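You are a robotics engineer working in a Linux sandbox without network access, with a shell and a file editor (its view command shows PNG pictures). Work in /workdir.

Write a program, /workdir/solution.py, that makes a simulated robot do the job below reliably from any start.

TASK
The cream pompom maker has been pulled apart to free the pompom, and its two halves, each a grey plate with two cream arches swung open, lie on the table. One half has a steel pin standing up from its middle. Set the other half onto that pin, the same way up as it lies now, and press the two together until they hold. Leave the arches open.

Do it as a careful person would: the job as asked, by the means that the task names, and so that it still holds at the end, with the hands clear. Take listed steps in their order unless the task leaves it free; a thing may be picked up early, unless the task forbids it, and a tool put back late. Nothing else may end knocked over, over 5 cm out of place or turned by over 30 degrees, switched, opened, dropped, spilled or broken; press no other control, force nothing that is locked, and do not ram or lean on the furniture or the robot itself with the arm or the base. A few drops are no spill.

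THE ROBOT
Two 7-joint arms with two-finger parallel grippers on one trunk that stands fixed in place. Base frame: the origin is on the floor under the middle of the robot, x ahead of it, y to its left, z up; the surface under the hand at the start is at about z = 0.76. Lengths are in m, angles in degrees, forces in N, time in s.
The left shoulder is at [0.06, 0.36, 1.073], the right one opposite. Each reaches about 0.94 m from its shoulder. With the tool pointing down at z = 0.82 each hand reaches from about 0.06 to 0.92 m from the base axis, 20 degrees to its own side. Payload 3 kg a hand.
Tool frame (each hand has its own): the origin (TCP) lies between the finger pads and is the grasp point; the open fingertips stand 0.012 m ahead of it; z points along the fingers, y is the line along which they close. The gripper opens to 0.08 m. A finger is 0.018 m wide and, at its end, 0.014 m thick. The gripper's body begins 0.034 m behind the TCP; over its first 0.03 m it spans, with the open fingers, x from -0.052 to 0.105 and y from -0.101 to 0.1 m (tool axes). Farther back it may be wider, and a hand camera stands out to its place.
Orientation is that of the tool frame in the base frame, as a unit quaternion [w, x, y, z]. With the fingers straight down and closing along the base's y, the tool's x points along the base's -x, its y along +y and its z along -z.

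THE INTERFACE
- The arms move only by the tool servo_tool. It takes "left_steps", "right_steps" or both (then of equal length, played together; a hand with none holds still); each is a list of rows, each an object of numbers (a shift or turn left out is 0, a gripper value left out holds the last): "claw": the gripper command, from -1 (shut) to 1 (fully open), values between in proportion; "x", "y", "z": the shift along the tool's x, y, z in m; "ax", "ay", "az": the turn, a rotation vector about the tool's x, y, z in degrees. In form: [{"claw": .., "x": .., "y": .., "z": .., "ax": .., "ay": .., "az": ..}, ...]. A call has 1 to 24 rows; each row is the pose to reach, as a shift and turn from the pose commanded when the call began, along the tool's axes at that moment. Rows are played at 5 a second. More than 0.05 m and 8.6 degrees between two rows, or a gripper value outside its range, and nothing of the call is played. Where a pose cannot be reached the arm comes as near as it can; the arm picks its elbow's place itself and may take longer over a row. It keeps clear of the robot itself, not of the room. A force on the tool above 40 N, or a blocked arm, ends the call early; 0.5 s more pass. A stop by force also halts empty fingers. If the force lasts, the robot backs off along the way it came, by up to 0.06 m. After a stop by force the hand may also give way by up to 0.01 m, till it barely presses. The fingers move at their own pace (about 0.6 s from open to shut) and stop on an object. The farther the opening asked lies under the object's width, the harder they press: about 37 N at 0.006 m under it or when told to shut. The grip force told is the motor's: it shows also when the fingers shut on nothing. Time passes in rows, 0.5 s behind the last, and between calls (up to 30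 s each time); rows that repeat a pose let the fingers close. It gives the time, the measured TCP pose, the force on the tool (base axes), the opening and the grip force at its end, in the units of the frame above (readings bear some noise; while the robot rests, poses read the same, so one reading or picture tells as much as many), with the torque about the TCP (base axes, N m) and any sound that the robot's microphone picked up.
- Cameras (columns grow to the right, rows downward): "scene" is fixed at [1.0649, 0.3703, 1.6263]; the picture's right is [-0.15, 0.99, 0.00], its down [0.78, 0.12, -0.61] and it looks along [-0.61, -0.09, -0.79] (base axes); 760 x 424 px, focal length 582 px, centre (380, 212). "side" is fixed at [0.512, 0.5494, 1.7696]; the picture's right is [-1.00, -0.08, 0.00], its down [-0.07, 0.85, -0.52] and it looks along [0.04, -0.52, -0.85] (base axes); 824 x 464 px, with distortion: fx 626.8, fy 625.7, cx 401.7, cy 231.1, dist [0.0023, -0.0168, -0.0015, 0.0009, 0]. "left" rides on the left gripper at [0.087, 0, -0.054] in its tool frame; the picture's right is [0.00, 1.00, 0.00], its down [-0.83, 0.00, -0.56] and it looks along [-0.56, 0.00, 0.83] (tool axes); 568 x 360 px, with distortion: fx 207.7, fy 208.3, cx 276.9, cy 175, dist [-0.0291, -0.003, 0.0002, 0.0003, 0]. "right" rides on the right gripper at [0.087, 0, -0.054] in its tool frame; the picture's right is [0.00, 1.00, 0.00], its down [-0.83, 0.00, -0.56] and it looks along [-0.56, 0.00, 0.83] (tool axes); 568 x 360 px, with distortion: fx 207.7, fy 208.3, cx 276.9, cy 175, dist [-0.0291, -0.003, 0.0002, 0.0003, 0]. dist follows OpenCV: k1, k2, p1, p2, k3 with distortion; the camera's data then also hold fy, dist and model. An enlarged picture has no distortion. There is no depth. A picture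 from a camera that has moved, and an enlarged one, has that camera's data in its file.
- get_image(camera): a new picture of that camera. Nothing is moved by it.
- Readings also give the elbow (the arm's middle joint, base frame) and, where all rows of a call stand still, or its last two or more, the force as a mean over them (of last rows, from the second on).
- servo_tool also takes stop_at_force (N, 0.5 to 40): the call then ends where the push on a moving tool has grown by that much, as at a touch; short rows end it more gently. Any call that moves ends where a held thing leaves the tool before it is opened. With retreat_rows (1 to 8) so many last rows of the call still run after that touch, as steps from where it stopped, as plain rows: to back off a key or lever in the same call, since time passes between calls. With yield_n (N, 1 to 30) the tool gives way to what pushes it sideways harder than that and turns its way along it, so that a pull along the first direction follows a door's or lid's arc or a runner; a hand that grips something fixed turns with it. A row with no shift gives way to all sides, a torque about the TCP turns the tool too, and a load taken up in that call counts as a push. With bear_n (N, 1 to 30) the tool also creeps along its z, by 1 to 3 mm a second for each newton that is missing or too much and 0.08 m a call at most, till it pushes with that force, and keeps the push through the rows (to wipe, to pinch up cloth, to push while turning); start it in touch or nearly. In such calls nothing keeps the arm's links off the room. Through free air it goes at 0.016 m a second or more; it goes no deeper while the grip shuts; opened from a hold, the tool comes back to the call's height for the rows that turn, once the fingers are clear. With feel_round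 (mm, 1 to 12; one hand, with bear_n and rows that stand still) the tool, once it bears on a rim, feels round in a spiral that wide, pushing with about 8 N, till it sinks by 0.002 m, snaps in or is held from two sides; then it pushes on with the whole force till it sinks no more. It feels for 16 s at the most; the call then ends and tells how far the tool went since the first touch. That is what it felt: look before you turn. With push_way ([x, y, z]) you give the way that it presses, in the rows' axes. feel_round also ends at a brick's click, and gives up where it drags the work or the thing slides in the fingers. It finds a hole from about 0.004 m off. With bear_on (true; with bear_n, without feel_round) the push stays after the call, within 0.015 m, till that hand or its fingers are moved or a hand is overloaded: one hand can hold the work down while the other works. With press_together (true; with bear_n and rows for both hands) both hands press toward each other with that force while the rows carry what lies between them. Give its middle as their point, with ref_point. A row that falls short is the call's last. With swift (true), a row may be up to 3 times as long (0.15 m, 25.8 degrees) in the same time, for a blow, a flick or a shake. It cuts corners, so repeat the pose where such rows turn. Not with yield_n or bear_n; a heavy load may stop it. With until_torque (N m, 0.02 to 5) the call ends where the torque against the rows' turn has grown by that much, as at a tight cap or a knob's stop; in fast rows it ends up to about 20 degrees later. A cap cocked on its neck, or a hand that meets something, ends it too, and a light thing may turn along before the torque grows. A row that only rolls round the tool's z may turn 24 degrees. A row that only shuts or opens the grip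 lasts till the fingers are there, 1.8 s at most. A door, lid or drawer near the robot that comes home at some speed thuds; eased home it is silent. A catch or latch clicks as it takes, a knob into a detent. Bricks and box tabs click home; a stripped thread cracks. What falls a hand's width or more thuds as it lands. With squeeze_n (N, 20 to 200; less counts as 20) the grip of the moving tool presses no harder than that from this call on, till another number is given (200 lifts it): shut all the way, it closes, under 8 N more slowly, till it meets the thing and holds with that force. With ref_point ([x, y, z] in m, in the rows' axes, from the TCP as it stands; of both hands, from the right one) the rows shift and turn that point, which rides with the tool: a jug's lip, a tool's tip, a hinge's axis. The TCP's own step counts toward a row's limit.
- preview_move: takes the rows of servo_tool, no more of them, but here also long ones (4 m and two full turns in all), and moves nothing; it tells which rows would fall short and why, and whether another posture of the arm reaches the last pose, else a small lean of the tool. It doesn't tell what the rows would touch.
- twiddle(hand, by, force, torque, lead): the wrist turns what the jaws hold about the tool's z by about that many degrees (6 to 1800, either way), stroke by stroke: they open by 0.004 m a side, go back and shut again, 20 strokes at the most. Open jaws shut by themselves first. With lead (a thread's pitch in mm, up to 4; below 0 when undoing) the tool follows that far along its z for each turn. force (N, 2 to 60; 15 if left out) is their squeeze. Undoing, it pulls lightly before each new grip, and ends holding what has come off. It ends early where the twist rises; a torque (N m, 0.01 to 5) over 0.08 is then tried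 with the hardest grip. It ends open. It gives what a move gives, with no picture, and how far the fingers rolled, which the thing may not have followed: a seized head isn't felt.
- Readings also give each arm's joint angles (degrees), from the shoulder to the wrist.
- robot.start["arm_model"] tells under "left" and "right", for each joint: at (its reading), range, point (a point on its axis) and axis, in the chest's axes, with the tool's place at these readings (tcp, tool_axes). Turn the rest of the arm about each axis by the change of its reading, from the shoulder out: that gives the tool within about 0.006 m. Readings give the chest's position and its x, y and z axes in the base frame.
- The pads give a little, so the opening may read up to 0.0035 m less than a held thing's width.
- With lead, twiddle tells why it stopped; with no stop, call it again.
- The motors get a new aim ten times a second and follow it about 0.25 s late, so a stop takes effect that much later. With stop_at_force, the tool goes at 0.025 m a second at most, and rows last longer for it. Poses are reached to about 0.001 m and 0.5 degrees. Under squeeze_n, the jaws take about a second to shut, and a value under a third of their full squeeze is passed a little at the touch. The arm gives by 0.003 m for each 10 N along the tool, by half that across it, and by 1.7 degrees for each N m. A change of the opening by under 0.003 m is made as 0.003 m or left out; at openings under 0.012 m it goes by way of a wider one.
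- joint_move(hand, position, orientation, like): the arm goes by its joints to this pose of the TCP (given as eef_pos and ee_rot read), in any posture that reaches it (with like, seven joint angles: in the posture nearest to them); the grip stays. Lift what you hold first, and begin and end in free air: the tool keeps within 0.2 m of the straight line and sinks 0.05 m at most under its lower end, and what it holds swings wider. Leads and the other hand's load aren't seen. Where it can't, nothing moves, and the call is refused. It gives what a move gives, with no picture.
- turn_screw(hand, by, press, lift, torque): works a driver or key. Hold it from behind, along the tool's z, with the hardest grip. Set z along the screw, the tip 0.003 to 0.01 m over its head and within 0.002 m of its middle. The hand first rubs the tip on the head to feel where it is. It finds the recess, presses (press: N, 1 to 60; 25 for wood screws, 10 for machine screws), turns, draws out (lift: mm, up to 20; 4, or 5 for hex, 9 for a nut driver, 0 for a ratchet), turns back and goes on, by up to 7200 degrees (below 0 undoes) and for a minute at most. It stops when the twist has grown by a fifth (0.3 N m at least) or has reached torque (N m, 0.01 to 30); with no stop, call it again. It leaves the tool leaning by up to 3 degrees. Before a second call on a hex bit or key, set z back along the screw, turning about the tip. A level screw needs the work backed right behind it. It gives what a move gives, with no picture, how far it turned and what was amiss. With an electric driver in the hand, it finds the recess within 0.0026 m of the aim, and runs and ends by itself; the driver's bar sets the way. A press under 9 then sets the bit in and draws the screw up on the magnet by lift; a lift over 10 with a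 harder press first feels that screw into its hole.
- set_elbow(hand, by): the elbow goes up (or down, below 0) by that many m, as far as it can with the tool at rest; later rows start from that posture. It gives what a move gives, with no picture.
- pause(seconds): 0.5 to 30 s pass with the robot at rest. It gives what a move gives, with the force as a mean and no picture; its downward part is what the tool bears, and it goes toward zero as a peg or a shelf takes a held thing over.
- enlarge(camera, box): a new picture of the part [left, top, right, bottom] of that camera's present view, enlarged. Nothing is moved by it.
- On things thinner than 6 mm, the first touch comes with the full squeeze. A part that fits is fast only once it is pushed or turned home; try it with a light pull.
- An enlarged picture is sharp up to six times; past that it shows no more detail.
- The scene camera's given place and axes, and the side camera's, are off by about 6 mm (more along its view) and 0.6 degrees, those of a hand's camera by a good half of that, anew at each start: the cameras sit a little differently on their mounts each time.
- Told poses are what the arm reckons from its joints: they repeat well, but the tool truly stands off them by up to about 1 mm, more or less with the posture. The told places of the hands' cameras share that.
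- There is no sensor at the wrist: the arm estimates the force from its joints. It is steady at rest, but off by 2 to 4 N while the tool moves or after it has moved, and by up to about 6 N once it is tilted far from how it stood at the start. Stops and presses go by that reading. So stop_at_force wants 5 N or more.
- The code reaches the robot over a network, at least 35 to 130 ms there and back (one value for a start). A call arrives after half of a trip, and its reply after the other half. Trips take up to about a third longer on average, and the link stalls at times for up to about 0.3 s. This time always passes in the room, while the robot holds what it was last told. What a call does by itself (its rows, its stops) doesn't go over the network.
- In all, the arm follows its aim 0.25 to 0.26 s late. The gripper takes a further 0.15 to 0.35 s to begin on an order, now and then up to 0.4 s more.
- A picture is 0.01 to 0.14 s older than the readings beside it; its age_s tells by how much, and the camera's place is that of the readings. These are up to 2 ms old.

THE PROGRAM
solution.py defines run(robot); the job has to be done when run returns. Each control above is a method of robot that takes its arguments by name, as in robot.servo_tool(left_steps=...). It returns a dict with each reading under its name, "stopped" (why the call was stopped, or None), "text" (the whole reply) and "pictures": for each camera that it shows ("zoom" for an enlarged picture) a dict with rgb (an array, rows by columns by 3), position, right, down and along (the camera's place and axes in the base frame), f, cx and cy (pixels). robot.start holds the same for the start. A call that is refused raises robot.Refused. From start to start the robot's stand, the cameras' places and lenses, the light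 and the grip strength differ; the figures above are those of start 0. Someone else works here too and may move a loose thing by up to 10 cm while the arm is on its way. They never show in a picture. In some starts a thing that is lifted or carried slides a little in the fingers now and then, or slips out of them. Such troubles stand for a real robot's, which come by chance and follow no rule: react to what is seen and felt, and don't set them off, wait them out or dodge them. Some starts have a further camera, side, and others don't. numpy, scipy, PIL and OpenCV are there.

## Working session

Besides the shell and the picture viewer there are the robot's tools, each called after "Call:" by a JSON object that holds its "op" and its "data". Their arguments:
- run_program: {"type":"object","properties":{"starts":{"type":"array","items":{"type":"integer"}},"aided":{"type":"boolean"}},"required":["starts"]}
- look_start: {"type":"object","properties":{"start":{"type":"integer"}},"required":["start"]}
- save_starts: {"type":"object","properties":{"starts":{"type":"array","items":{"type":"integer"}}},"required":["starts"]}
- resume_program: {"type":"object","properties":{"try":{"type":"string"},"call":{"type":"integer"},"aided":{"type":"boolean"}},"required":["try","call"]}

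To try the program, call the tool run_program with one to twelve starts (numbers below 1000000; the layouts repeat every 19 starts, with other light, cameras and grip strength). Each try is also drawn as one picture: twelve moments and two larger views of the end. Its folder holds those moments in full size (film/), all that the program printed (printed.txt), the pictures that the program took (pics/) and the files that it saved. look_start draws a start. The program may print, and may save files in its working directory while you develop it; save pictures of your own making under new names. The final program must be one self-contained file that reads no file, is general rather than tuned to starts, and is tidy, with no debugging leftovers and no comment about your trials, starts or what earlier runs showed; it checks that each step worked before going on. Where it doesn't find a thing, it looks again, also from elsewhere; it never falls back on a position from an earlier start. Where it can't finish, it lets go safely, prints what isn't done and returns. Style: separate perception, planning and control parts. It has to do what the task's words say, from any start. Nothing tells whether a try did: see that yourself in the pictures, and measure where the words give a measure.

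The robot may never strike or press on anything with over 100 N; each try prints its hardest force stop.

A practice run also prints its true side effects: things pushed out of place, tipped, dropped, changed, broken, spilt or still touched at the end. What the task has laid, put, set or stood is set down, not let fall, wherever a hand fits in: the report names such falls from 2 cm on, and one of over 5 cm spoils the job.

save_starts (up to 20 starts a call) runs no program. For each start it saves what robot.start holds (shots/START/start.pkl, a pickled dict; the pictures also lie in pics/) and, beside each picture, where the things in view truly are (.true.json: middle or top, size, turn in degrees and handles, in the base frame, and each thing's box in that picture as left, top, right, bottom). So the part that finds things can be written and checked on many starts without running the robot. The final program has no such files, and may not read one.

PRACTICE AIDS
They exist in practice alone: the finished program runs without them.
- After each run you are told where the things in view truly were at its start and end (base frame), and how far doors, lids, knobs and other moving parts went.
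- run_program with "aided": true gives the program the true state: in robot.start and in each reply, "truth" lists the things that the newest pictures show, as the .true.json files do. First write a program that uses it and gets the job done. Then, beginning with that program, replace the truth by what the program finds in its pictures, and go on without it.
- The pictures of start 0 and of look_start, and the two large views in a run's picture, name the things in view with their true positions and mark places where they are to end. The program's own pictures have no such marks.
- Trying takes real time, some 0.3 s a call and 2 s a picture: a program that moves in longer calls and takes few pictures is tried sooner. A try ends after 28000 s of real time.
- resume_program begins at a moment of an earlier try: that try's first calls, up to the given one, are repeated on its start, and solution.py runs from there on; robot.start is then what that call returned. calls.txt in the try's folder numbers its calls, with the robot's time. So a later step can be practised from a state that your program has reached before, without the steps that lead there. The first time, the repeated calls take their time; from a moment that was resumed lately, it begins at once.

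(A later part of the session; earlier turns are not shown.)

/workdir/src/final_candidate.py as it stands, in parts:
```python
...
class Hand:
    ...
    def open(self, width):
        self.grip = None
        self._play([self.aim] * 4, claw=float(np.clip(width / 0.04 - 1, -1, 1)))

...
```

```bash
cd /workdir && md5sum solution.py src/final_candidate.py && wc -l solution.py && python3 -c "import ast;ast.parse(open('solution.py').read());print('ok')" && grep -nE "open\(|np\.load|imread|imwrite|pickle|truth|DEBUG|debug" solution.py; ls runs | tail -15
```

```text
2cec4b03dbe8b2873003b8beb4c4f587  solution.py
2cec4b03dbe8b2873003b8beb4c4f587  src/final_candidate.py
1081 solution.py
ok
795:    def open(self, width):
911:        hand.open(OPEN_WIDTH)
1026:            self.hand.open(RELEASE_WIDTH)
022_start14
022_start3
022_start4
023_start1001
023_start10990
023_start12113
023_start13236
023_start2047
023_start3163
023_start4280
023_start5399
023_start6512
023_start7634
023_start8755
023_start9871
```

```bash
cd /workdir && sed -n 1,560p solution.py
```

```text
"""Joins the two halves of the cream pompom maker.

One hand looks at both halves, takes the loose one by the rim of its plate,
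lines its hub up with the pin by sight, presses it home and tries the joint
with a light pull.

Parts: geometry, perception, planning, control, the job.
Lengths are in m, angles in degrees, forces in N.
"""
import itertools
from dataclasses import dataclass, field

import cv2
import numpy as np
from scipy.optimize import least_squares
from scipy.spatial.transform import Rotation

# =============================================================================
# Geometry
# =============================================================================

MM = 0.001
UP = np.array([0.0, 0.0, 1.0])
TABLE = 0.76


def turn(vector):
    """The rotation matrix of a rotation vector."""
    return Rotation.from_rotvec(vector, degrees=True).as_matrix()


def turn_of(matrix):
    """The rotation vector of a rotation matrix."""
    return Rotation.from_matrix(matrix).as_rotvec(degrees=True)


def wrap(angle, period=360.0):
    return (angle + period / 2) % period - period / 2


def ring(radius, count, centre=(0.0, 0.0, 0.0)):
    angles = np.linspace(0, 2 * np.pi, count, endpoint=False)
    return radius * np.c_[np.cos(angles), np.sin(angles), np.zeros(count)] + centre


def corners(box):
    return np.array(list(itertools.product(*box)))


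@dataclass
class Pose:
    axes: np.ndarray
    origin: np.ndarray

    def __matmul__(self, other):
        return Pose(self.axes @ other.axes, self.place(other.origin))

    def place(self, points):
        return np.asarray(points) @ self.axes.T + self.origin

    def inverse(self):
        return Pose(self.axes.T, -self.axes.T @ self.origin)

    def shifted(self, by):
        return Pose(self.axes, self.origin + by)

    def turned(self, vector):
        return Pose(turn(vector) @ self.axes, self.origin)

    @property
    def heading(self):
        return np.degrees(np.arctan2(self.axes[1, 0], self.axes[0, 0]))

    @property
    def slant(self):
        return np.degrees(np.arccos(np.clip(self.axes[2, 2], -1, 1)))


def level_pose(origin, heading):
    return Pose(turn(UP * heading), np.array(origin, float))


def apart(first, second):
    """The distance between two places, seen from above."""
    return np.linalg.norm(first[:2] - second[:2])


# A half's frame: origin in the middle of its disc's top face, x along its bar, z up.
DISC_RADIUS = 24 * MM
HINGE = 42.5 * MM
LOOSE, PINNED = "loose half", "half with the pin"
DISC_HEIGHT = {LOOSE: 15.5 * MM, PINNED: 3.0 * MM}   # lying on the table
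HUB_DEPTH = 15.5 * MM                                # the loose half's hub under its disc
PIN_HEIGHT = 23.5 * MM                               # the pin's tip over its disc
SEATED_GAP = 29.3 * MM                               # disc to disc, pressed home
TIP_GAP = PIN_HEIGHT + HUB_DEPTH                     # disc to disc, the hub's mouth at the pin's tip
LOOSE_LIMBS = np.array([                             # the bar, the arches and their tabs
    [(-48, 48), (-8, 8), (-3, 1)],
    [(37, 140), (-14, 5), (-16, -2)], [(-140, -37), (-5, 14), (-16, -2)],
    [(52, 118), (0, 30), (-16, -4)], [(-118, -52), (-30, 0), (-16, -4)]]) * MM

FINGERS_DOWN = np.diag([-1.0, 1.0, -1.0])


def gripper_boxes(opening):
    """The body, the box at its back and the fingers, in the tool frame."""
    half = opening / 2 / MM
    boxes = [[(-23, 23), (-101, 101), (-70, -34)], [(-52, -28), (-17, 17), (-82, -44)]]
    for side in (-1, 1):
        boxes.append([(-9, 9), sorted((side * half, side * (half + 14))), (-10, 12)])
        boxes.append([(-11, 11), sorted((side * (half + 6), side * (half + 25))), (-34, -10)])
    return np.array(boxes) * MM


def loose_bodies(pose):
    """The loose half as convex bodies, each given by points."""
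    disc = np.vstack([ring(DISC_RADIUS, 16), ring(DISC_RADIUS, 16, -3 * MM * UP)])
    hub = np.vstack([ring(5 * MM, 8), ring(4 * MM, 8, -HUB_DEPTH * UP)])
    return [pose.place(points) for points in (disc, hub, *map(corners, LOOSE_LIMBS))]


# =============================================================================
# Perception
# =============================================================================

class View:
    """A picture with its camera; mount corrects the camera's told place."""

    def __init__(self, picture, mount=None):
        self.rgb = np.ascontiguousarray(picture["rgb"])
        axes = np.column_stack([picture[key] for key in ("right", "down", "along")])
        self.told = Pose(Rotation.from_matrix(axes).as_matrix(), np.array(picture["position"], float))
        self.camera = self.told if mount is None else self.told @ mount
        self.focal = np.array([picture["f"], picture.get("fy", picture["f"])])
        self.centre = np.array([picture["cx"], picture["cy"]])
        self.distortion = picture.get("dist", np.zeros(5))
        self.usable = np.ones(self.rgb.shape[:2], np.float32)
        root = cv2.GaussianBlur(np.sqrt(self.rgb.astype(np.float32) / 255), (0, 0), 1.0)
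        grey = root.mean(axis=2)
        self.tones = np.dstack([grey, 3 * (root[..., 0] - root[..., 2]), 3 * (root[..., 1] - grey)])

    def project(self, points):
        local = (np.asarray(points) - self.camera.origin) @ self.camera.axes
        flat = np.clip(local[..., :2] / np.maximum(local[..., 2:], 1e-3), -1.9, 1.9)
        x, y = flat[..., 0], flat[..., 1]
        k1, k2, p1, p2, k3 = self.distortion
        r2 = np.minimum(x * x + y * y, 4.0)
        gain = 1 + r2 * (k1 + r2 * (k2 + r2 * k3))
        bent = np.stack([x * gain + 2 * p1 * x * y + p2 * (r2 + 2 * x * x),
                         y * gain + 2 * p2 * x * y + p1 * (r2 + 2 * y * y)], axis=-1)
        return bent * self.focal + self.centre

    def sample(self, image, points):
        """The image's values at a two-dimensional array of points."""
        pixels = self.project(points).astype(np.float32)
        return cv2.remap(image, pixels[..., 0], pixels[..., 1], cv2.INTER_LINEAR)

    def blind(self, outlines):
        """Leaves out what lies behind these convex bodies, each given by points."""
        for points in outlines:
            hull = cv2.convexHull(np.round(self.project(points)).astype(np.int32))
            cv2.fillConvexPoly(self.usable, hull, 0.0)


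def plane_grid(xs, ys, height=0.0):
    x, y = np.meshgrid(xs, ys)
    return np.dstack([x, y, np.full_like(x, height)])


# ---- Overview: where on the table could a half be, and what stands in the way

MAP_STEP = 2 * MM
MAP_X, MAP_Y = np.arange(0.25, 1.10, MAP_STEP), np.arange(-0.70, 0.70, MAP_STEP)


@dataclass
class Spot:
    place: np.ndarray
    heading: float
    score: float


@dataclass
class Lump:
    centre: np.ndarray
    radius: float


def table_contrast(view, height):
    """Maps of how much warmer, greener and lighter each place is than the wood round it."""
    grid = plane_grid(MAP_X, MAP_Y, height)
    seen = view.sample(view.usable, grid) > 0.99
    colours = view.sample(view.rgb, grid)
    if seen.any():
        colours[~seen] = np.median(colours[seen], axis=0)
    wood = cv2.medianBlur(colours, 81)
    smooth = cv2.GaussianBlur(colours.astype(np.float32), (0, 0), 0.7)
    red, green, blue = np.moveaxis(np.log((smooth + 4) / (wood + 4.0)), 2, 0) * seen
    return red - blue, green - (red + blue) / 2, (red + green + blue) / 3


def spots_in(view):
    """Grey discs of the right size, scored by a bar and a cream arch at either end."""
    warm, green, light = table_contrast(view, TABLE + 10 * MM)
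    grey = np.exp(-((warm + 0.27) / 0.14) ** 2 - ((green + 0.02) / 0.06) ** 2 - (light / 0.7) ** 4)
    cream = (np.clip(green / 0.03, 0, 1) * np.clip(light / 0.25, 0, 1)
             * np.exp(-((warm + 0.05) / 0.22) ** 4 - (green / 0.14) ** 4))
    radius = np.hypot(*np.mgrid[-20:21, -20:21]) * MAP_STEP
    inside, outside = radius < 22 * MM, (radius > 30 * MM) & (radius < 38 * MM)
    discs = cv2.filter2D(grey, -1, inside / inside.sum() - outside / outside.sum())
    peaks = (discs == cv2.dilate(discs, np.ones((21, 21)))) & (discs > 0.2)

    bar = np.array([(x, y, 0) for x in range(26, 40, 2) for y in (-3, 0, 3)]) * MM
    arch = np.vstack([ring(r * MM, 24)[:11] for r in (17, 23, 29)]) + np.array([85, -6, 0]) * MM
    headings = np.arange(0.0, 180.0, 3.0)
    turns = turn(np.outer(headings, UP))

    def cover(image, place, points):
        at = ((np.einsum("hij,nj->hni", turns, points)[..., :2] + place
               - (MAP_X[0], MAP_Y[0])) / MAP_STEP).astype(np.float32)
        return cv2.remap(image, at[..., 0], at[..., 1], cv2.INTER_LINEAR).mean(axis=1)

    spots = []
    for row, column in zip(*np.nonzero(peaks)):
        place = np.array([MAP_X[column], MAP_Y[row]])
        bars = sum(cover(grey, place, side * bar) for side in (-1, 1)) / 2
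        arches = sum(cover(cream, place, side * arch) for side in (-1, 1)) / 2
        best = np.argmax(bars + 2 * arches)
        score = (discs[row, column] + 0.5 * bars[best]) * (0.1 + arches[best])
        spots.append(Spot(place, headings[best], score))
    return spots


def find_spots(views):
    """The likely places of the halves in all these views, best first."""
    merged = []
    for spot in sorted((s for view in views for s in spots_in(view)), key=lambda s: -s.score):
        same = [other for other in merged if np.linalg.norm(other.place - spot.place) < 0.035]
        if same:
            same[0].score += 0.3 * spot.score
        else:
            merged.append(spot)
    return sorted((spot for spot in merged if spot.score > 0.12), key=lambda s: -s.score)


def find_lumps(view):
    """Strongly coloured things, such as the pompom, each as a ball on the table."""
    height = TABLE + 28 * MM
    warm, green, _ = table_contrast(view, height)
    foreign = ((np.abs(warm) > 0.6) | (np.abs(green) > 0.3)).astype(np.uint8)
    foreign = cv2.morphologyEx(foreign, cv2.MORPH_CLOSE, np.ones((3, 3)))
    depth = cv2.distanceTransform(foreign, cv2.DIST_L2, 5) * MAP_STEP
    count, labels = cv2.connectedComponents((depth > 12 * MM).astype(np.uint8))
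    lumps = []
    for label in range(1, count):
        radius = depth[labels == label].max()
        rows, columns = np.nonzero((labels == label) & (depth > 0.6 * radius))
        lumps.append(Lump(np.array([MAP_X[columns].mean(), MAP_Y[rows].mean(), height]), radius))
    return lumps


# ---- Close view: the exact pose of a half from the edges of its plate

def circle_edges(centre, radius, outward=1):
    return ring(radius, 24, centre), outward * ring(1.0, 24)


def disc_edges():
    """Points on the six holes and the scalloped rim, with normals that leave the plate."""
    def rim(angles):
        radius = DISC_RADIUS - 0.9 * MM * (1 - np.abs(np.cos(6 * angles)))
        return (radius * np.array([np.cos(angles), np.sin(angles), 0 * angles])).T

    edges = [circle_edges(16.8 * MM * np.array([np.cos(a), np.sin(a), 0]), 3.36 * MM, -1)
             for a in np.radians([50, 90, 130, 230, 270, 310])]
    angles = np.array([lobe + off for lobe in range(0, 360, 30) for off in (-10, -6, -2, 2, 6, 10)])
    angles = np.radians(angles[np.abs(wrap(angles, 180)) > 24])
    along = rim(angles + 1e-4) - rim(angles - 1e-4)
    edges.append((rim(angles), np.cross(along / np.linalg.norm(along, axis=1)[:, None], UP)))
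    return edges


def bar_edges():
    xs = np.arange(25, 38, 1.0)
    return [(np.c_[sx * xs, sy * (6.75 - 0.09 * (xs - 23)), 0 * xs] * MM,
             np.tile([sx * 0.09, sy * 0.996, 0.0], (len(xs), 1))) for sx in (-1, 1) for sy in (-1, 1)]


def hinge_edges(height, *radii):
    return [circle_edges((side * HINGE, 0, height), radius) for side in (-1, 1) for radius in radii]


def joined(edges):
    return tuple(np.vstack(part) for part in zip(*edges))


PLATE = joined(disc_edges() + bar_edges())
DISC = joined(disc_edges())
HINGES = {LOOSE: joined(hinge_edges(0.9 * MM, 2.48 * MM)),
          PINNED: joined(hinge_edges(13.45 * MM, 1.93 * MM))}
OUTLINE = {kind: joined([DISC, edges]) for kind, edges in HINGES.items()}

# How firmly a fit is held to its guess: pixels for each degree of turn and each mm of shift.
FREE = np.zeros(6)
LEVEL = np.array([4.0, 4.0, 0, 0, 0, 0])
LEVEL_AT_HEIGHT = np.array([4.0, 4.0, 0, 0, 0, 4.0])


def edge_field(view, points):
    """Edge directions over a grid of points, as doubled angles that fade where edges are weak."""
    usable = cv2.erode(view.sample(view.usable, points), np.ones((5, 5)), borderValue=0) > 0.99
    tones = cv2.GaussianBlur(view.sample(view.tones, points), (0, 0), 1.3)
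    gx, gy = cv2.Sobel(tones, -1, 1, 0), cv2.Sobel(tones, -1, 0, 1)
    xx, yy, xy = (gx * gx).sum(axis=2), (gy * gy).sum(axis=2), (gx * gy).sum(axis=2)
    floor = np.median((xx + yy)[usable]) if usable.any() else 1.0
    weight = usable / (xx + yy + floor + 1e-6)
    return np.dstack([(xx - yy) * weight, 2 * xy * weight]).astype(np.float32)


def edge_pattern(step, half_x, half_y):
    points, normals = PLATE
    pattern = np.zeros((2 * half_y + 1, 2 * half_x + 1, 2), np.float32)
    columns, rows = np.round(points[:, :2] / step).astype(int).T + np.array([[half_x], [half_y]])
    np.add.at(pattern, (rows, columns), np.c_[normals[:, 0] ** 2 - normals[:, 1] ** 2,
                                              2 * normals[:, 0] * normals[:, 1]])
    return pattern / len(points)


def slide_to_match(view, pose, reach):
    """Slides a plate in its own plane to where its edges match best; gives score and pose."""
    step, half_x, half_y = 0.5 * MM, 80, 52
    spare = int(reach / step)
    grid = plane_grid(np.arange(-half_x - spare, half_x + spare + 1) * step,
                      np.arange(-half_y - spare, half_y + spare + 1) * step)
    scores = cv2.matchTemplate(edge_field(view, pose.place(grid)), edge_pattern(step, half_x, half_y), cv2.TM_CCORR)
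    _, score, _, (column, row) = cv2.minMaxLoc(scores)
    return score, pose.shifted(pose.axes @ np.array([column - spare, row - spare, 0]) * step)


def nearest_edges(view, pose, edges, reach):
    """Looks along each normal for an edge; gives its pixel, the normal there and a found flag."""
    points, normals = edges
    tangents = np.cross(UP, normals)
    offsets = np.linspace(-reach, reach, 31)
    lines = points[:, None] + normals[:, None] * offsets[None, :, None]
    profile = sum(view.sample(view.tones, pose.place(lines + tangents[:, None] * aside))
                  for aside in (-0.2 * MM, 0, 0.2 * MM))
    slope = np.linalg.norm(profile[:, 2:] - profile[:, :-2], axis=2)
    before, middle, after = slope[:, :-2], slope[:, 1:-1], slope[:, 2:]
    merit = (middle > before) * (middle >= after) * middle * np.exp(-1.4 * (offsets[2:-2] / reach) ** 2)
    pick = np.arange(len(points)), merit.argmax(axis=1)
    curve = np.minimum(before[pick] - 2 * middle[pick] + after[pick], -1e-9)
    offset = offsets[2:-2][pick[1]] + (offsets[1] - offsets[0]) * 0.5 * (before[pick] - after[pick]) / curve
    found = (merit[pick] > 0) & (view.sample(view.usable, pose.place(lines)).min(axis=1) > 0.99)
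    along = view.project(pose.place(points + 0.1 * MM * tangents)) - view.project(pose.place(points))
    across = along[:, ::-1] * (1, -1) / np.maximum(np.linalg.norm(along, axis=1), 1e-9)[:, None]
    return view.project(pose.place(points + normals * (offset * found)[:, None])), across, found


def fit_edges(view, pose, edges, reaches, stiffness=FREE):
    """Draws the pose onto the picture's edges, looking for them within each of the reaches in turn."""
    def moved(change):
        return pose.turned(change[:3]).shifted(change[3:] * MM)

    change = np.zeros(6)
    pixels_per_m = view.focal[0] / np.linalg.norm(pose.origin - view.camera.origin)
    for reach in reaches:
        pixels, across, found = nearest_edges(view, moved(change), edges, reach)
        noise = max(0.4, reach * pixels_per_m / 6)

        def misfit(trial):
            miss = ((view.project(moved(trial).place(edges[0])) - pixels) * across).sum(axis=1)[found]
            softened = np.sign(miss) * noise * np.sqrt(np.log1p((miss / noise) ** 2))
            return np.r_[softened, trial * stiffness, (trial - change) * 0.3]

        change = least_squares(misfit, change, method="lm", max_nfev=80).x
    return moved(change)


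def support(view, pose, edges):
    """How well the picture's edges run along the model's, up to 1, and the share in sight."""
    points, normals = edges
    step = 0.25 * MM
    tangents = np.cross(UP, normals)

    def tones(shift):
        return view.sample(view.tones, pose.place(points + shift)[None])[0]

    seen = np.minimum(*(view.sample(view.usable, pose.place(points + side * 2 * MM * normals)[None])[0]
                        for side in (-1, 1))) > 0.99
    if not seen.any():
        return 0.0, 0.0
    across = ((tones(step * normals) - tones(-step * normals)) ** 2).sum(axis=1)
    along = ((tones(step * tangents) - tones(-step * tangents)) ** 2).sum(axis=1)
    beside = ((tones(-5 * step * normals) - tones(-3 * step * normals)) ** 2).sum(axis=1)
    agreement = (across - along - beside) / (across + along + beside + 1e-5)
    return agreement[seen].mean(), seen.mean()


@dataclass
class Half:
    kind: str
    pose: Pose
    quality: float
    lumps: list = field(default_factory=list)


GOOD_FIT, SURE_FIT = 0.45, 0.7
WIDE = np.array([2.0, 1.5, 1.0, 0.7]) * MM
NARROW = np.array([1.2, 0.8, 0.6, 0.5]) * MM


def fit_half(view, guesses, reach, kind=None, stiffness=FREE):
    """The half that is near one of the guessed poses, or None."""
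    matches = sorted((slide_to_match(view, guess, reach) for guess in guesses), key=lambda m: -m[0])
    best = None
    for _, start in matches[:4]:
        if stiffness is FREE:
            start = fit_edges(view, start, DISC, WIDE, np.full(6, 0.5))
        fits = {k: fit_edges(view, start, OUTLINE[k], np.r_[WIDE[:2], NARROW], stiffness)
                for k in ([kind] if kind else OUTLINE)}
        seen_as = max(fits, key=lambda k: support(view, fits[k], HINGES[k])[0])
        quality, in_sight = support(view, fits[seen_as], DISC)
        if in_sight > 0.15 and quality > (best.quality if best else GOOD_FIT):
            best = Half(seen_as, fits[seen_as], quality)
        if best and best.quality > SURE_FIT:
            break
    return best


def variations(pose, twists=(0,), heights=(0,), slants=()):
    """The pose twisted in its plane, raised, and slanted eight ways by each of the slants."""
    tips = [np.zeros(3)] + [tip for slant in slants if slant for tip in ring(slant, 8)]
    return [Pose(turn(tip) @ pose.axes @ turn(UP * twist), pose.origin + UP * height)
            for tip in tips for twist in twists for height in heights]


def lies_plausibly(half):
    """False for the makers of other sizes, which seem too near or too far."""
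    rise = half.pose.origin[2] - TABLE - DISC_HEIGHT[half.kind]
    return -12 * MM < rise < (55 * MM if half.kind == LOOSE else 12 * MM)


def fit_mount(sightings):
    """The correction of a hand camera's told place, and the worst misfit that is left.

    sightings: pairs of the told camera pose and the half, which lies still, as seen from there.
    """
    kind, first = sightings[0][1].kind, sightings[0][1].pose

    def mount_of(values):
        return Pose(turn(values[:3]), values[3:6] * MM)

    def misfit(values):
        height = TABLE + DISC_HEIGHT[kind] + values[8] * MM
        actual = level_pose((*(first.origin[:2] + values[6:8] * MM), height), first.heading + values[9])
        terms = []
        for told, half in sightings:
            seen = told @ mount_of(values) @ told.inverse() @ half.pose
            terms += [*(seen.origin - actual.origin) / (0.4 * MM), *np.degrees(seen.axes[:2, 2]) / 0.4,
                      wrap(seen.heading - actual.heading, 180) / 0.3]
        return np.r_[terms, values[:3] / 0.4, values[3:6] / 4.0, values[8]]

    fit = least_squares(misfit, np.zeros(10))
    return mount_of(fit.x), np.abs(fit.fun).max()


class Eye:
    """The camera on a hand."""

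    def __init__(self, robot, hand):
        self.robot, self.hand = robot, hand
        self.lens = View(robot.start["pictures"][hand.side])
        self.on_tool = hand.pose.inverse() @ self.lens.told
        self.mount = None

    def _view(self, picture, past_load):
        view = View(picture, self.mount)
        view.blind(self.hand.pose.place(corners(box)) for box in gripper_boxes(self.hand.opening))
        if past_load and self.hand.grip:
            view.blind(loose_bodies(self.hand.load))
        return view

    def whole(self):
        return self._view(self.robot.get_image(camera=self.hand.side)["pictures"][self.hand.side], True)

    def zoom(self, places, radius, past_load=True):
        """An enlarged picture of what is round these places, as far as they are in sight."""
        camera = self.hand.pose @ self.on_tool
        self.lens.camera = camera @ self.mount if self.mount else camera
        pixels = self.lens.project(np.vstack([ring(radius, 16, place) for place in places]))
        size = np.array(self.lens.rgb.shape[1::-1])
        low = np.clip(pixels.min(axis=0), 0, size - 60)
        high = np.clip(pixels.max(axis=0), low + 60, size)
        reply = self.robot.enlarge(camera=self.hand.side, box=[int(value) for value in (*low, *high)])
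        return self._view(reply["pictures"]["zoom"], past_load)

    def spots(self):
        """Where halves seem to be now, as seen from here and by the scene camera."""
        scene = View(self.robot.get_image(camera="scene")["pictures"]["scene"])
        if self.hand.grip:
            scene.blind(loose_bodies(self.hand.load))
        return find_spots([self.whole(), scene])

    def half_near(self, spot):
        """The half, of either kind, that is within a few cm of this spot, or None."""
        guess = level_pose((*spot.place, TABLE + 9 * MM), spot.heading)
        view = self.zoom([guess.origin], 0.075)
        half = fit_half(view, variations(guess, (-7, 0, 7), (-6 * MM, 6 * MM)), 0.03, None, LEVEL)
        if not half or half.quality < SURE_FIT:
            guesses = variations(guess, (-14, -7, 0, 7, 14), (10 * MM, 28 * MM), (14, 28))
            half = better(half, fit_half(view, guesses, 0.03))
        return half if half and lies_plausibly(half) else None

    def half_again(self, half):
        """The view of a half that was seen before, and the half if it is still about there."""
        view = self.zoom([half.pose.origin], 0.055)
        seen = fit_half(view, variations(half.pose, (-4, 0, 4)), 15 * MM, None)
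        if seen:
            seen.lumps = half.lumps
        return view, seen

    def lumps_round(self, pose):
        return [lump for lump in find_lumps(self.whole()) if apart(lump.centre, pose.origin) < 0.2]

    def held_half(self, view):
        """The pose of the half in the fingers, where it may have slid and pivoted, or None."""
        guess = self.hand.load
        half = fit_half(view, [guess], 6 * MM, LOOSE)
        if not half or half.quality < SURE_FIT:
            pivots = [guess.turned(self.hand.pose.axes[:, 1] * angle) for angle in range(-30, 31, 10)]
            guesses = [pose for pivot in pivots for pose in variations(pivot, (-8, 0, 8), (-5 * MM, 0, 5 * MM))]
            half = better(half, fit_half(view, guesses, 12 * MM, LOOSE))
        return half and half.pose

    def half_below(self, view, held, guess):
        """The pose of the half with the pin, partly hidden by the held one, or None."""
        view.blind(loose_bodies(held))
        half = fit_half(view, variations(guess, (-4, 0, 4)), 10 * MM, PINNED, LEVEL_AT_HEIGHT)
        return half and half.pose


def better(*halves):
    return max(filter(None, halves), key=lambda half: half.quality, default=None)


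def off_axis(held, pinned):
    """How far the hub's mouth is from the pin's axis."""
    return np.linalg.norm(pinned.inverse().place(held.place(-UP * HUB_DEPTH))[:2])


def is_on_pin(held, pinned):
    return off_axis(held, pinned) < 2 * MM and held.origin[2] - pinned.origin[2] < TIP_GAP - 3 * MM


# =============================================================================
# Planning
# =============================================================================

OPEN_WIDTH, RELEASE_WIDTH = 62 * MM, 58 * MM
```

```bash
cd /workdir && sed -n 561,1081p solution.py
```

```text
FULL_GRIP, SHALLOW_GRIP, LEAST_GRIP = 1.8 * MM, 6 * MM, 9 * MM   # the disc's top ahead of the TCP
HOVER = 0.075


def tool_axes(yaw, tilt):
    """Fingers down, turned by yaw, and leaning by tilt so that the camera's side rises."""
    return turn(UP * yaw) @ FINGERS_DOWN @ turn((0, tilt, 0))


class Reach:
    """What one arm can get at."""
    WRIST_RADIUS, WRIST_OFFSET, WRIST_TO_TCP = 0.719, 0.088, 0.207
    ROLL_MIDDLE, ROLL_SPAN = -45.0, 175.0

    def __init__(self, side):
        self.sign = 1 if side == "left" else -1
        self.shoulder = np.array([0.06, 0.36 * self.sign, 1.073])

    def bearing(self, place):
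        return np.degrees(np.arctan2(place[1] - self.shoulder[1], place[0] - self.shoulder[0]))

    def _middle_yaw(self, pose):
        return self.bearing(pose.origin) + self.sign * self.ROLL_MIDDLE

    def yaw(self, pose):
        """The tool's yaw, counted on through the range of the wrist's last joint."""
        middle = self._middle_yaw(pose)
        return middle + wrap(np.degrees(np.arctan2(-pose.axes[0, 1], pose.axes[1, 1])) - middle)

    def spare_roll(self, pose):
        return self.ROLL_SPAN - abs(self.yaw(pose) - self._middle_yaw(pose))

    def spare_length(self, pose):
        along = pose.axes[:, 2]
        to_shoulder = self.shoulder - pose.origin + self.WRIST_TO_TCP * along
        across = to_shoulder - (to_shoulder @ along) * along
        return self.WRIST_RADIUS - np.linalg.norm(to_shoulder - self.WRIST_OFFSET * across / np.linalg.norm(across))

    def viewpoint(self, place, height=0.10, roll=-180.0, tilt=22.0):
        """A pose for looking down at a place; at a roll of -180 the camera is on the far side."""
        pose = Pose(tool_axes(self.bearing(place) + self.sign * roll, tilt), np.array([*place[:2], TABLE + height]))
        inward = np.append(self.shoulder[:2] - place[:2], 0.0) / apart(self.shoulder, place)
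        while self.spare_length(pose) < 0.015:
            pose = pose.shifted(5 * MM * inward)
        return pose

    def lookouts(self, places):
        """High viewpoints: amid the likely places, over each of them, then across the table."""
        likely = [np.mean(places, axis=0), *places] if places else []
        across = [np.array([0.6, self.sign * y]) for y in (0.0, 0.3, -0.15)]
        near = [place for place in likely + across if place[0] > 0.4 and self.sign * place[1] > -0.25]
        return [self.viewpoint(place, 0.20) for place in near]

    def parked(self):
        return Pose(FINGERS_DOWN, self.shoulder + (0.34, 0.14 * self.sign, -0.073))


def clearance(pose, boxes, lumps):
    """The least gap between boxes, given in this pose's frame, and any of the lumps."""
    gaps = [1.0]
    for lump in lumps:
        local = pose.inverse().place(lump.centre)
        gaps.append(np.linalg.norm(local - np.clip(local, boxes[..., 0], boxes[..., 1]), axis=1).min() - lump.radius)
    return min(gaps)


def as_lumps(pinned):
    """The half with the pin as a chain of balls along its bar and arches."""
    spine = np.array([(0, 0, 8), (20, 0, 0), (43, 0, 3), (62, 12, 3), (85, 20, 3), (108, 12, 3), (128, -4, 3)]) * MM
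    return [Lump(centre, 12 * MM) for centre in pinned.place(np.vstack([spine, spine * (-1, -1, 1)]))]


def shortfall(value, wanted):
    """A cost that grows as the value falls below the wanted one."""
    return max(0.0, 1 - value / wanted) ** 2


def strain(reach, tool, lumps):
    """How awkward a pose of the tool is: zero with room to spare, infinite out of reach."""
    length, roll = reach.spare_length(tool), reach.spare_roll(tool)
    if length < 2 * MM or roll < 2:
        return np.inf
    boxes = gripper_boxes(OPEN_WIDTH - 6 * MM)
    lowest = tool.origin[2] + (boxes * tool.axes[2, :, None]).min(axis=2).sum(axis=1).min()
    return (3 * shortfall(length, 0.03) + 2 * shortfall(roll, 20)
            + shortfall(clearance(tool, boxes, lumps), 6 * MM) + shortfall(lowest - TABLE, 2 * MM))


def plan_seat(reach, tool, grip, pinned):
    """The cost and heading of the best way to seat the held half: if possible, bar over bar."""
    options = []
    for twist in range(0, 360, 15):
        seat = level_pose(pinned.pose.origin + UP * SEATED_GAP, pinned.pose.heading + twist)
        seating = seat @ grip.inverse()
        cost = (strain(reach, seating, pinned.lumps) + shortfall(clearance(seat, LOOSE_LIMBS, pinned.lumps), 6 * MM)
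                + abs(wrap(twist, 180)) / 25 + abs(reach.yaw(seating) - reach.yaw(tool)) / 600)
        options.append((cost, seat.heading))
    return min(options)


def plan_grip(reach, loose, pinned, blocked_yaws):
    """The cost of the best grip for both taking and seating the loose half, and that grip.

    A grip is the half's pose in the tool frame. The fingers close on the disc at 45 degrees to
    the bar: they miss the arches, and the camera looks past the disc at the half below.
    Yaws at which the fingers have met something are avoided.
    """
    obstacles = loose.lumps + as_lumps(pinned.pose)
    options = []
    for angle, tilt, ahead in itertools.product(range(45, 360, 90), range(4, 35, 6), (FULL_GRIP, SHALLOW_GRIP)):
        grip = Pose(tool_axes(angle, tilt).T, np.array([0.0, 0.0, ahead]))
        tool = loose.pose @ grip.inverse()
        cost = (((tilt - 18) / 20) ** 2 + (ahead - FULL_GRIP) / (3 * MM)
                + 5 * sum(abs(wrap(reach.yaw(tool) - yaw)) < 30 for yaw in blocked_yaws)
                + strain(reach, tool, obstacles) + plan_seat(reach, tool, grip, pinned)[0])
        options.append((cost, grip))
    return min(options, key=lambda option: option[0])


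def carrying_height(start, end, lumps):
    """A height for the disc at which its hub and arches clear the pin and what stands on the way."""
    way = np.linspace(start[:2], end[:2], 12)
    tops = [lump.centre[2] + lump.radius for lump in lumps
            if np.linalg.norm(way - lump.centre[:2], axis=1).min() < 0.15 + lump.radius]
    return max(tops + [TABLE + DISC_HEIGHT[PINNED] + PIN_HEIGHT + 0.015]) + HUB_DEPTH + 0.012


def over_pin(held, pinned, gap):
    """Where the held half has to be: level, on the pin's axis, at this gap from disc to disc."""
    return level_pose(pinned.origin + UP * gap, held.heading)


# =============================================================================
# Control
# =============================================================================

class Setback(Exception):
    """A step has not worked."""


class Hand:
    """Moves one arm and keeps its newest readings."""

    def __init__(self, robot, side):
        self.robot, self.side, self.reach = robot, side, Reach(side)
        self.grip = None          # the held half's pose in the tool frame
        self.heard_snap = False
        self._read(robot.start)
        self.aim = self.pose

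    @property
    def load(self):
        """The held half's pose."""
        return self.pose @ self.grip

    @property
    def spans_disc(self):
        return 2 * DISC_RADIUS - 9 * MM < self.opening < 2 * DISC_RADIUS + 3 * MM

    def _read(self, reply):
        w, x, y, z = reply[self.side + "_ee_rot"]
        self.pose = Pose(Rotation.from_quat([x, y, z, w]).as_matrix(), np.array(reply[self.side + "_eef_pos"]))
        self.opening = reply[self.side + "_opening"]
        lines = reply.get("text", "").splitlines()
        self.heard_snap |= any(line.startswith("heard") and "snap" in line for line in lines)

    def _play(self, poses, claw=None, **options):
        """Plays one call; gives the reason if it was stopped."""
        rows = []
        for pose in poses:
            change = self.aim.inverse() @ pose
            row = dict(zip(("x", "y", "z", "ax", "ay", "az"), map(float, (*change.origin, *turn_of(change.axes)))))
            rows.append(row if claw is None else {**row, "claw": claw})
        reply = self.robot.servo_tool(**{self.side + "_steps": rows}, **options)
        self._read(reply)
        self.aim = self.pose if reply["stopped"] else poses[-1]
        if self.grip and not self.spans_disc:
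            self.grip = None
            raise Setback("the half has slipped out of the fingers")
        return reply["stopped"]

    def _path(self, target, fractions):
        """Poses on the way to the target; the yaw goes round the way that the wrist allows."""
        start = self.aim
        sweep = self.reach.yaw(target) - self.reach.yaw(start)
        rest = turn_of(start.axes.T @ turn(-UP * sweep) @ target.axes)
        return [Pose(turn(UP * sweep * part) @ start.axes @ turn(rest * part),
                     start.origin + (target.origin - start.origin) * part) for part in fractions]

    def move(self, target, speed=0.15):
        """Goes to a pose through free air, easing in and out."""
        distance = np.linalg.norm(target.origin - self.aim.origin)
        angle = max(abs(self.reach.yaw(target) - self.reach.yaw(self.aim)),
                    np.linalg.norm(turn_of(self.aim.axes.T @ target.axes)))
        rows = max(5 * distance / speed, angle / 4.5, 1)
        legs = int(np.ceil(rows / 22))
        eased = (1 - np.cos(np.linspace(0, np.pi, int(np.ceil(rows / legs)) + 1)[1:])) / 2
        for poses in [self._path(target, (leg + np.r_[eased, 1.0]) / legs) for leg in range(legs)]:
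            stopped = self._play(poses)
            miss = np.linalg.norm(self.pose.origin - self.aim.origin)
            if miss > 2 * MM:
                self.aim = self.pose
            if stopped or miss > 8 * MM:
                raise Setback(f"the {self.side} arm did not get where it was sent")

    def travel(self, target, speed=0.15):
        """Goes to a pose, across at the greater height and straight up or down for the rest."""
        rise = target.origin[2] - self.aim.origin[2]
        if abs(rise) > 0.02:
            self.move(self.aim.shifted(UP * rise) if rise > 0 else target.shifted(-UP * rise), speed)
        self.move(target, speed)

    def rise(self, by):
        self.move(self.aim.shifted(UP * by), 0.06)

    def feel(self, target, force=8.0):
        """Goes slowly toward a pose near by, till it touches; gives the distance that is left."""
        rows = int(np.clip(np.linalg.norm(target.origin - self.aim.origin) / 0.005, 2, 22))
        self._play(self._path(target, np.r_[1:rows + 1, rows] / rows), stop_at_force=force)
        return np.linalg.norm(target.origin - self.pose.origin)

    def aim_for(self, pose):
        """The aim that brings the held half to this pose."""
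        return pose @ self.load.inverse() @ self.aim

    def press(self):
        """Presses down in steps, steering against the arm's drift, till a snap or the arm's limit."""
        start = self.pose.origin
        for step in [5 * MM] + [2 * MM] * 16:
            drift = (self.pose.origin - start) * (1, 1, 0)
            stopped = self._play(self._path(self.aim.shifted(-UP * step - drift), (0.5, 1, 1, 1)))
            if stopped or self.heard_snap or self.pose.origin[2] < start[2] - 9 * MM:
                return

    def open(self, width):
        self.grip = None
        self._play([self.aim] * 4, claw=float(np.clip(width / 0.04 - 1, -1, 1)))

    def shut(self):
        self._play([self.aim] * 6, claw=-1.0)


# =============================================================================
# The job
# =============================================================================

ATTEMPTS = 8
PULL = 6 * MM


class Job:
    """The steps of the job and what is known so far. A step that has not worked raises Setback."""

    def __init__(self, robot):
        spots = find_spots([View(picture) for picture in robot.start["pictures"].values()])
        self.likely_places = [spot.place for spot in spots[:2]]

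        def stretch(hand):
            return max((apart(place, hand.reach.shoulder) for place in self.likely_places), default=0.0)

        self.hand, self.idle_hand = sorted((Hand(robot, "left"), Hand(robot, "right")), key=stretch)
        self.eye = Eye(robot, self.hand)
        self.halves = {}
        self.blocked_yaws = []
        self.on_pin = False

    @property
    def loose(self):
        return self.halves[LOOSE]

    @property
    def pinned(self):
        return self.halves[PINNED]

    def make_room(self):
        parked = self.idle_hand.reach.parked()
        if apart(self.idle_hand.pose.origin, parked.origin) > 0.05:
            self.idle_hand.travel(parked)

    # ---- Finding the halves

    def look_round(self):
        """Yields likely spots: from here if the hand is over the work, then from one lookout after another."""
        known_places = [half.pose.origin[:2] for half in self.halves.values()]
        if known_places:
            yield from self.eye.spots()[:4]
        for lookout in self.hand.reach.lookouts(known_places or self.likely_places):
            self.hand.travel(lookout)
            yield from self.eye.spots()[:4]

    def search(self, kinds):
        """Rough sightings of these kinds of half."""
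        found = {}
        for spot in self.look_round():
            if all(apart(spot.place, half.pose.origin) > 0.035 for half in found.values()):
                half = self.eye.half_near(spot)
                if half and half.kind in kinds:
                    found[half.kind] = better(half, found.get(half.kind))
            if len(found) == len(kinds) or self.hides_pin(found.get(LOOSE)):
                return list(found.values())
        raise Setback("not found: the " + " and the ".join(kind for kind in kinds if kind not in found))

    def hides_pin(self, loose):
        """Whether the loose half lies over the place where the other one was last seen."""
        return bool(loose) and PINNED in self.halves and apart(loose.pose.origin, self.pinned.pose.origin) < 0.06

    def calibrate(self, half):
        """Learns how the camera sits on the hand by viewing a half from three sides."""
        sightings = []
        for roll, tilt in ((-90, 5), (-145, 28), (-200, 12)):
            self.hand.travel(self.hand.reach.viewpoint(half.pose.origin, roll=roll, tilt=tilt))
            view, half = self.eye.half_again(half)
            if not half:
                raise Setback("a half has been moved")
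            sightings.append((view.told, half))
        mount, misfit = fit_mount(sightings)
        if misfit > 8:
            raise Setback("the views of a half do not agree")
        self.eye.mount = mount

    def survey(self):
        """Finds both halves and looks closely at each of them and at what stands round it."""
        for rough in sorted(self.search([LOOSE, PINNED]), key=lambda half: half.kind == LOOSE):
            if self.eye.mount:
                self.hand.travel(self.hand.reach.viewpoint(rough.pose.origin, rough.pose.origin[2] - TABLE + 0.09))
            else:
                self.calibrate(rough)
            _, half = self.eye.half_again(rough)
            if not half or half.kind != rough.kind:
                raise Setback(f"the {rough.kind} is not where it seemed to be")
            half.lumps = self.eye.lumps_round(half.pose)
            self.halves[half.kind] = half

    # ---- Taking the loose half

    def see_loose(self, tolerance):
        """Measures the loose half afresh."""
        _, half = self.eye.half_again(self.loose)
        if not half or np.linalg.norm(half.pose.origin - self.loose.pose.origin) > tolerance:
            raise Setback("the loose half has been moved")
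        self.loose.pose = half.pose
        return half.pose

    def take(self):
        """Comes down on the loose half in stages, looking before each, and grips its disc."""
        hand = self.hand
        cost, grip = plan_grip(hand.reach, self.loose, self.pinned, self.blocked_yaws)
        if np.isinf(cost):
            raise Setback("a half is out of reach")
        hand.travel(self.loose.pose.shifted(UP * HOVER) @ grip.inverse())
        hand.open(OPEN_WIDTH)
        for height, tolerance in ((0.025, 15 * MM), (0.0, 6 * MM)):
            pose = self.see_loose(tolerance)
            short = hand.feel(pose.shifted(pose.axes[:, 2] * height) @ grip.inverse())
            if grip.origin[2] + short > LEAST_GRIP:
                self.blocked_yaws.append(hand.reach.yaw(hand.pose))
                raise Setback("the fingers touched something on their way down")
        hand.shut()
        if not hand.spans_disc:
            raise Setback("the fingers missed the disc")
        hand.grip = hand.pose.inverse() @ pose

    # ---- Bringing it onto the pin

    def see_held(self):
        """Measures how the half sits in the fingers; gives its pose and a view of both halves."""
        view = self.eye.zoom([self.hand.load.origin, self.pinned.pose.origin], 0.046, past_load=False)
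        held = self.eye.held_half(view)
        if not held:
            raise Setback("the half in the fingers can't be made out")
        self.hand.grip = self.hand.pose.inverse() @ held
        return held, view

    def see_both(self):
        """The poses of the held half and, unless it is seen to be gone, of the one with the pin."""
        held, view = self.see_held()
        last = level_pose(self.pinned.pose.origin, self.pinned.pose.heading)
        pinned = self.eye.half_below(view, held, last)
        if not pinned and support(view, last, DISC)[1] < 0.2:
            pinned = last
        if pinned:
            self.pinned.pose = pinned
        return held, pinned

    def sees_hub_on_pin(self):
        if apart(self.hand.load.origin, self.pinned.pose.origin) > 0.015:
            return False
        held, pinned = self.see_both()
        return bool(pinned) and is_on_pin(held, pinned)

    def carry(self, place, heading):
        """Lifts the held half and brings it, level, over a place."""
        hand = self.hand
        height = carrying_height(hand.load.origin, place, self.loose.lumps + self.pinned.lumps)
        height += 0.14 * np.sin(np.radians(hand.load.slant))
        if height > hand.load.origin[2] + 2 * MM:
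            hand.rise(height - hand.load.origin[2])
        hand.travel(level_pose((*place[:2], height), heading) @ hand.grip.inverse(), 0.08)

    def bring_over_pin(self):
        """Carries the held half over the other one, and looks for that anew if it has gone."""
        for _ in range(3):
            cost, heading = plan_seat(self.hand.reach, self.hand.pose, self.hand.grip, self.pinned)
            if np.isinf(cost):
                raise Setback("the pin is out of reach")
            self.carry(self.pinned.pose.origin, heading)
            held, pinned = self.see_both()
            if pinned:
                return held, pinned
            half, = self.search([PINNED])
            half.pose.origin[2] = self.pinned.pose.origin[2]
            half.lumps = self.eye.lumps_round(half.pose) + self.pinned.lumps
            self.halves[PINNED] = half
        raise Setback("the half with the pin can't be made out")

    def set_on_pin(self):
        """Lines the hub up just over the pin's tip, by sight, and lowers it."""
        hand = self.hand
        held, pinned = self.bring_over_pin()
        for spare in [10 * MM] + [2.5 * MM, 7 * MM] * 5:
            hand.move(hand.aim_for(over_pin(held, pinned, TIP_GAP + spare)), 0.04)
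            held, pinned = self.see_both()
            if not pinned:
                raise Setback("the half with the pin has been moved")
            if spare < 4 * MM and off_axis(held, pinned) < 0.7 * MM and held.slant < 1.5:
                break
        else:
            raise Setback("the hub does not line up with the pin")
        hand.feel(hand.aim_for(over_pin(held, pinned, SEATED_GAP + 3.5 * MM)))
        if not self.sees_hub_on_pin():
            raise Setback("the hub has missed the pin")

    # ---- Pressing it home

    def press_home(self):
        """Presses, then eases off again."""
        hand = self.hand
        seated = hand.aim_for(over_pin(hand.load, self.pinned.pose, SEATED_GAP + 0.5 * MM))
        hand.press()
        hand.move(seated, 0.03)

    def try_joint(self):
        """Lifts a little to see whether the lower half comes along, and sets it down again."""
        hand = self.hand
        held, _ = self.see_both()
        resting = self.pinned.pose
        twist = turn(UP * (resting.heading - held.heading))
        hand.move(hand.aim.shifted(UP * PULL), 0.02)
        held, view = self.see_held()
        hanging = held @ Pose(twist, -UP * SEATED_GAP)
        misses = []
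        for guess in (hanging, resting):
            seen = self.eye.half_below(view, held, guess)
            misses.append(np.linalg.norm(seen.origin - guess.origin) if seen else np.inf)
        hand.feel(hand.aim_for(over_pin(held, resting, SEATED_GAP)))
        came_along, stayed = misses[0] < min(misses[1], 3 * MM), misses[1] < 2 * MM
        if not came_along and (stayed or not hand.heard_snap):
            hand.heard_snap = False
            raise Setback("the halves do not hold together")

    # ---- Letting go

    def let_go(self):
        """Opens the fingers and lifts them off the work, unless they are well above it."""
        if self.hand.pose.origin[2] < TABLE + 0.12:
            self.hand.open(RELEASE_WIDTH)
            self.hand.rise(HOVER)

    def check_result(self):
        """Lets go and looks whether the upper half stays level and in its place."""
        upper = self.hand.load
        self.let_go()
        _, half = self.eye.half_again(Half(LOOSE, upper, 1.0))
        if not half or half.pose.slant > 4 or abs(half.pose.origin[2] - upper.origin[2]) > 4 * MM:
            raise Setback("the halves have not stayed as they were set")

    def give_up(self):
        """Leaves the loose half on the pin, or else puts it back, and gets the hand clear."""
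        if self.hand.grip and not self.on_pin:
            lying = level_pose((*self.loose.pose.origin[:2], TABLE + DISC_HEIGHT[LOOSE]), self.loose.pose.heading)
            self.carry(lying.origin, lying.heading)
            self.hand.feel(self.hand.aim_for(lying))
        self.let_go()

    # ---- All in order

    def attempt(self):
        """Goes on from wherever the job stands."""
        self.make_room()
        if not self.hand.grip:
            self.let_go()
            self.survey()
            self.take()
        may_be_joined = self.hand.heard_snap and self.hides_pin(self.loose)
        self.on_pin = self.sees_hub_on_pin() or may_be_joined
        if not self.on_pin:
            self.hand.heard_snap = False
            self.set_on_pin()
            self.on_pin = True
        self.loose.pose = self.hand.load
        if not self.hand.heard_snap:
            self.press_home()
        self.try_joint()
        self.check_result()
        self.hand.rise(0.04)


def run(robot):
    job = Job(robot)
    for _ in range(ATTEMPTS):
        try:
            job.attempt()
            print("Done: the halves are pressed together and hold.")
            return
        except (Setback, robot.Refused) as setback:
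            print(f"Setback: {setback}.")
    try:
        job.give_up()
    except (Setback, robot.Refused) as setback:
        print(f"Setback while letting go: {setback}.")
    print("Not done: the halves are not known to be pressed together.")
```

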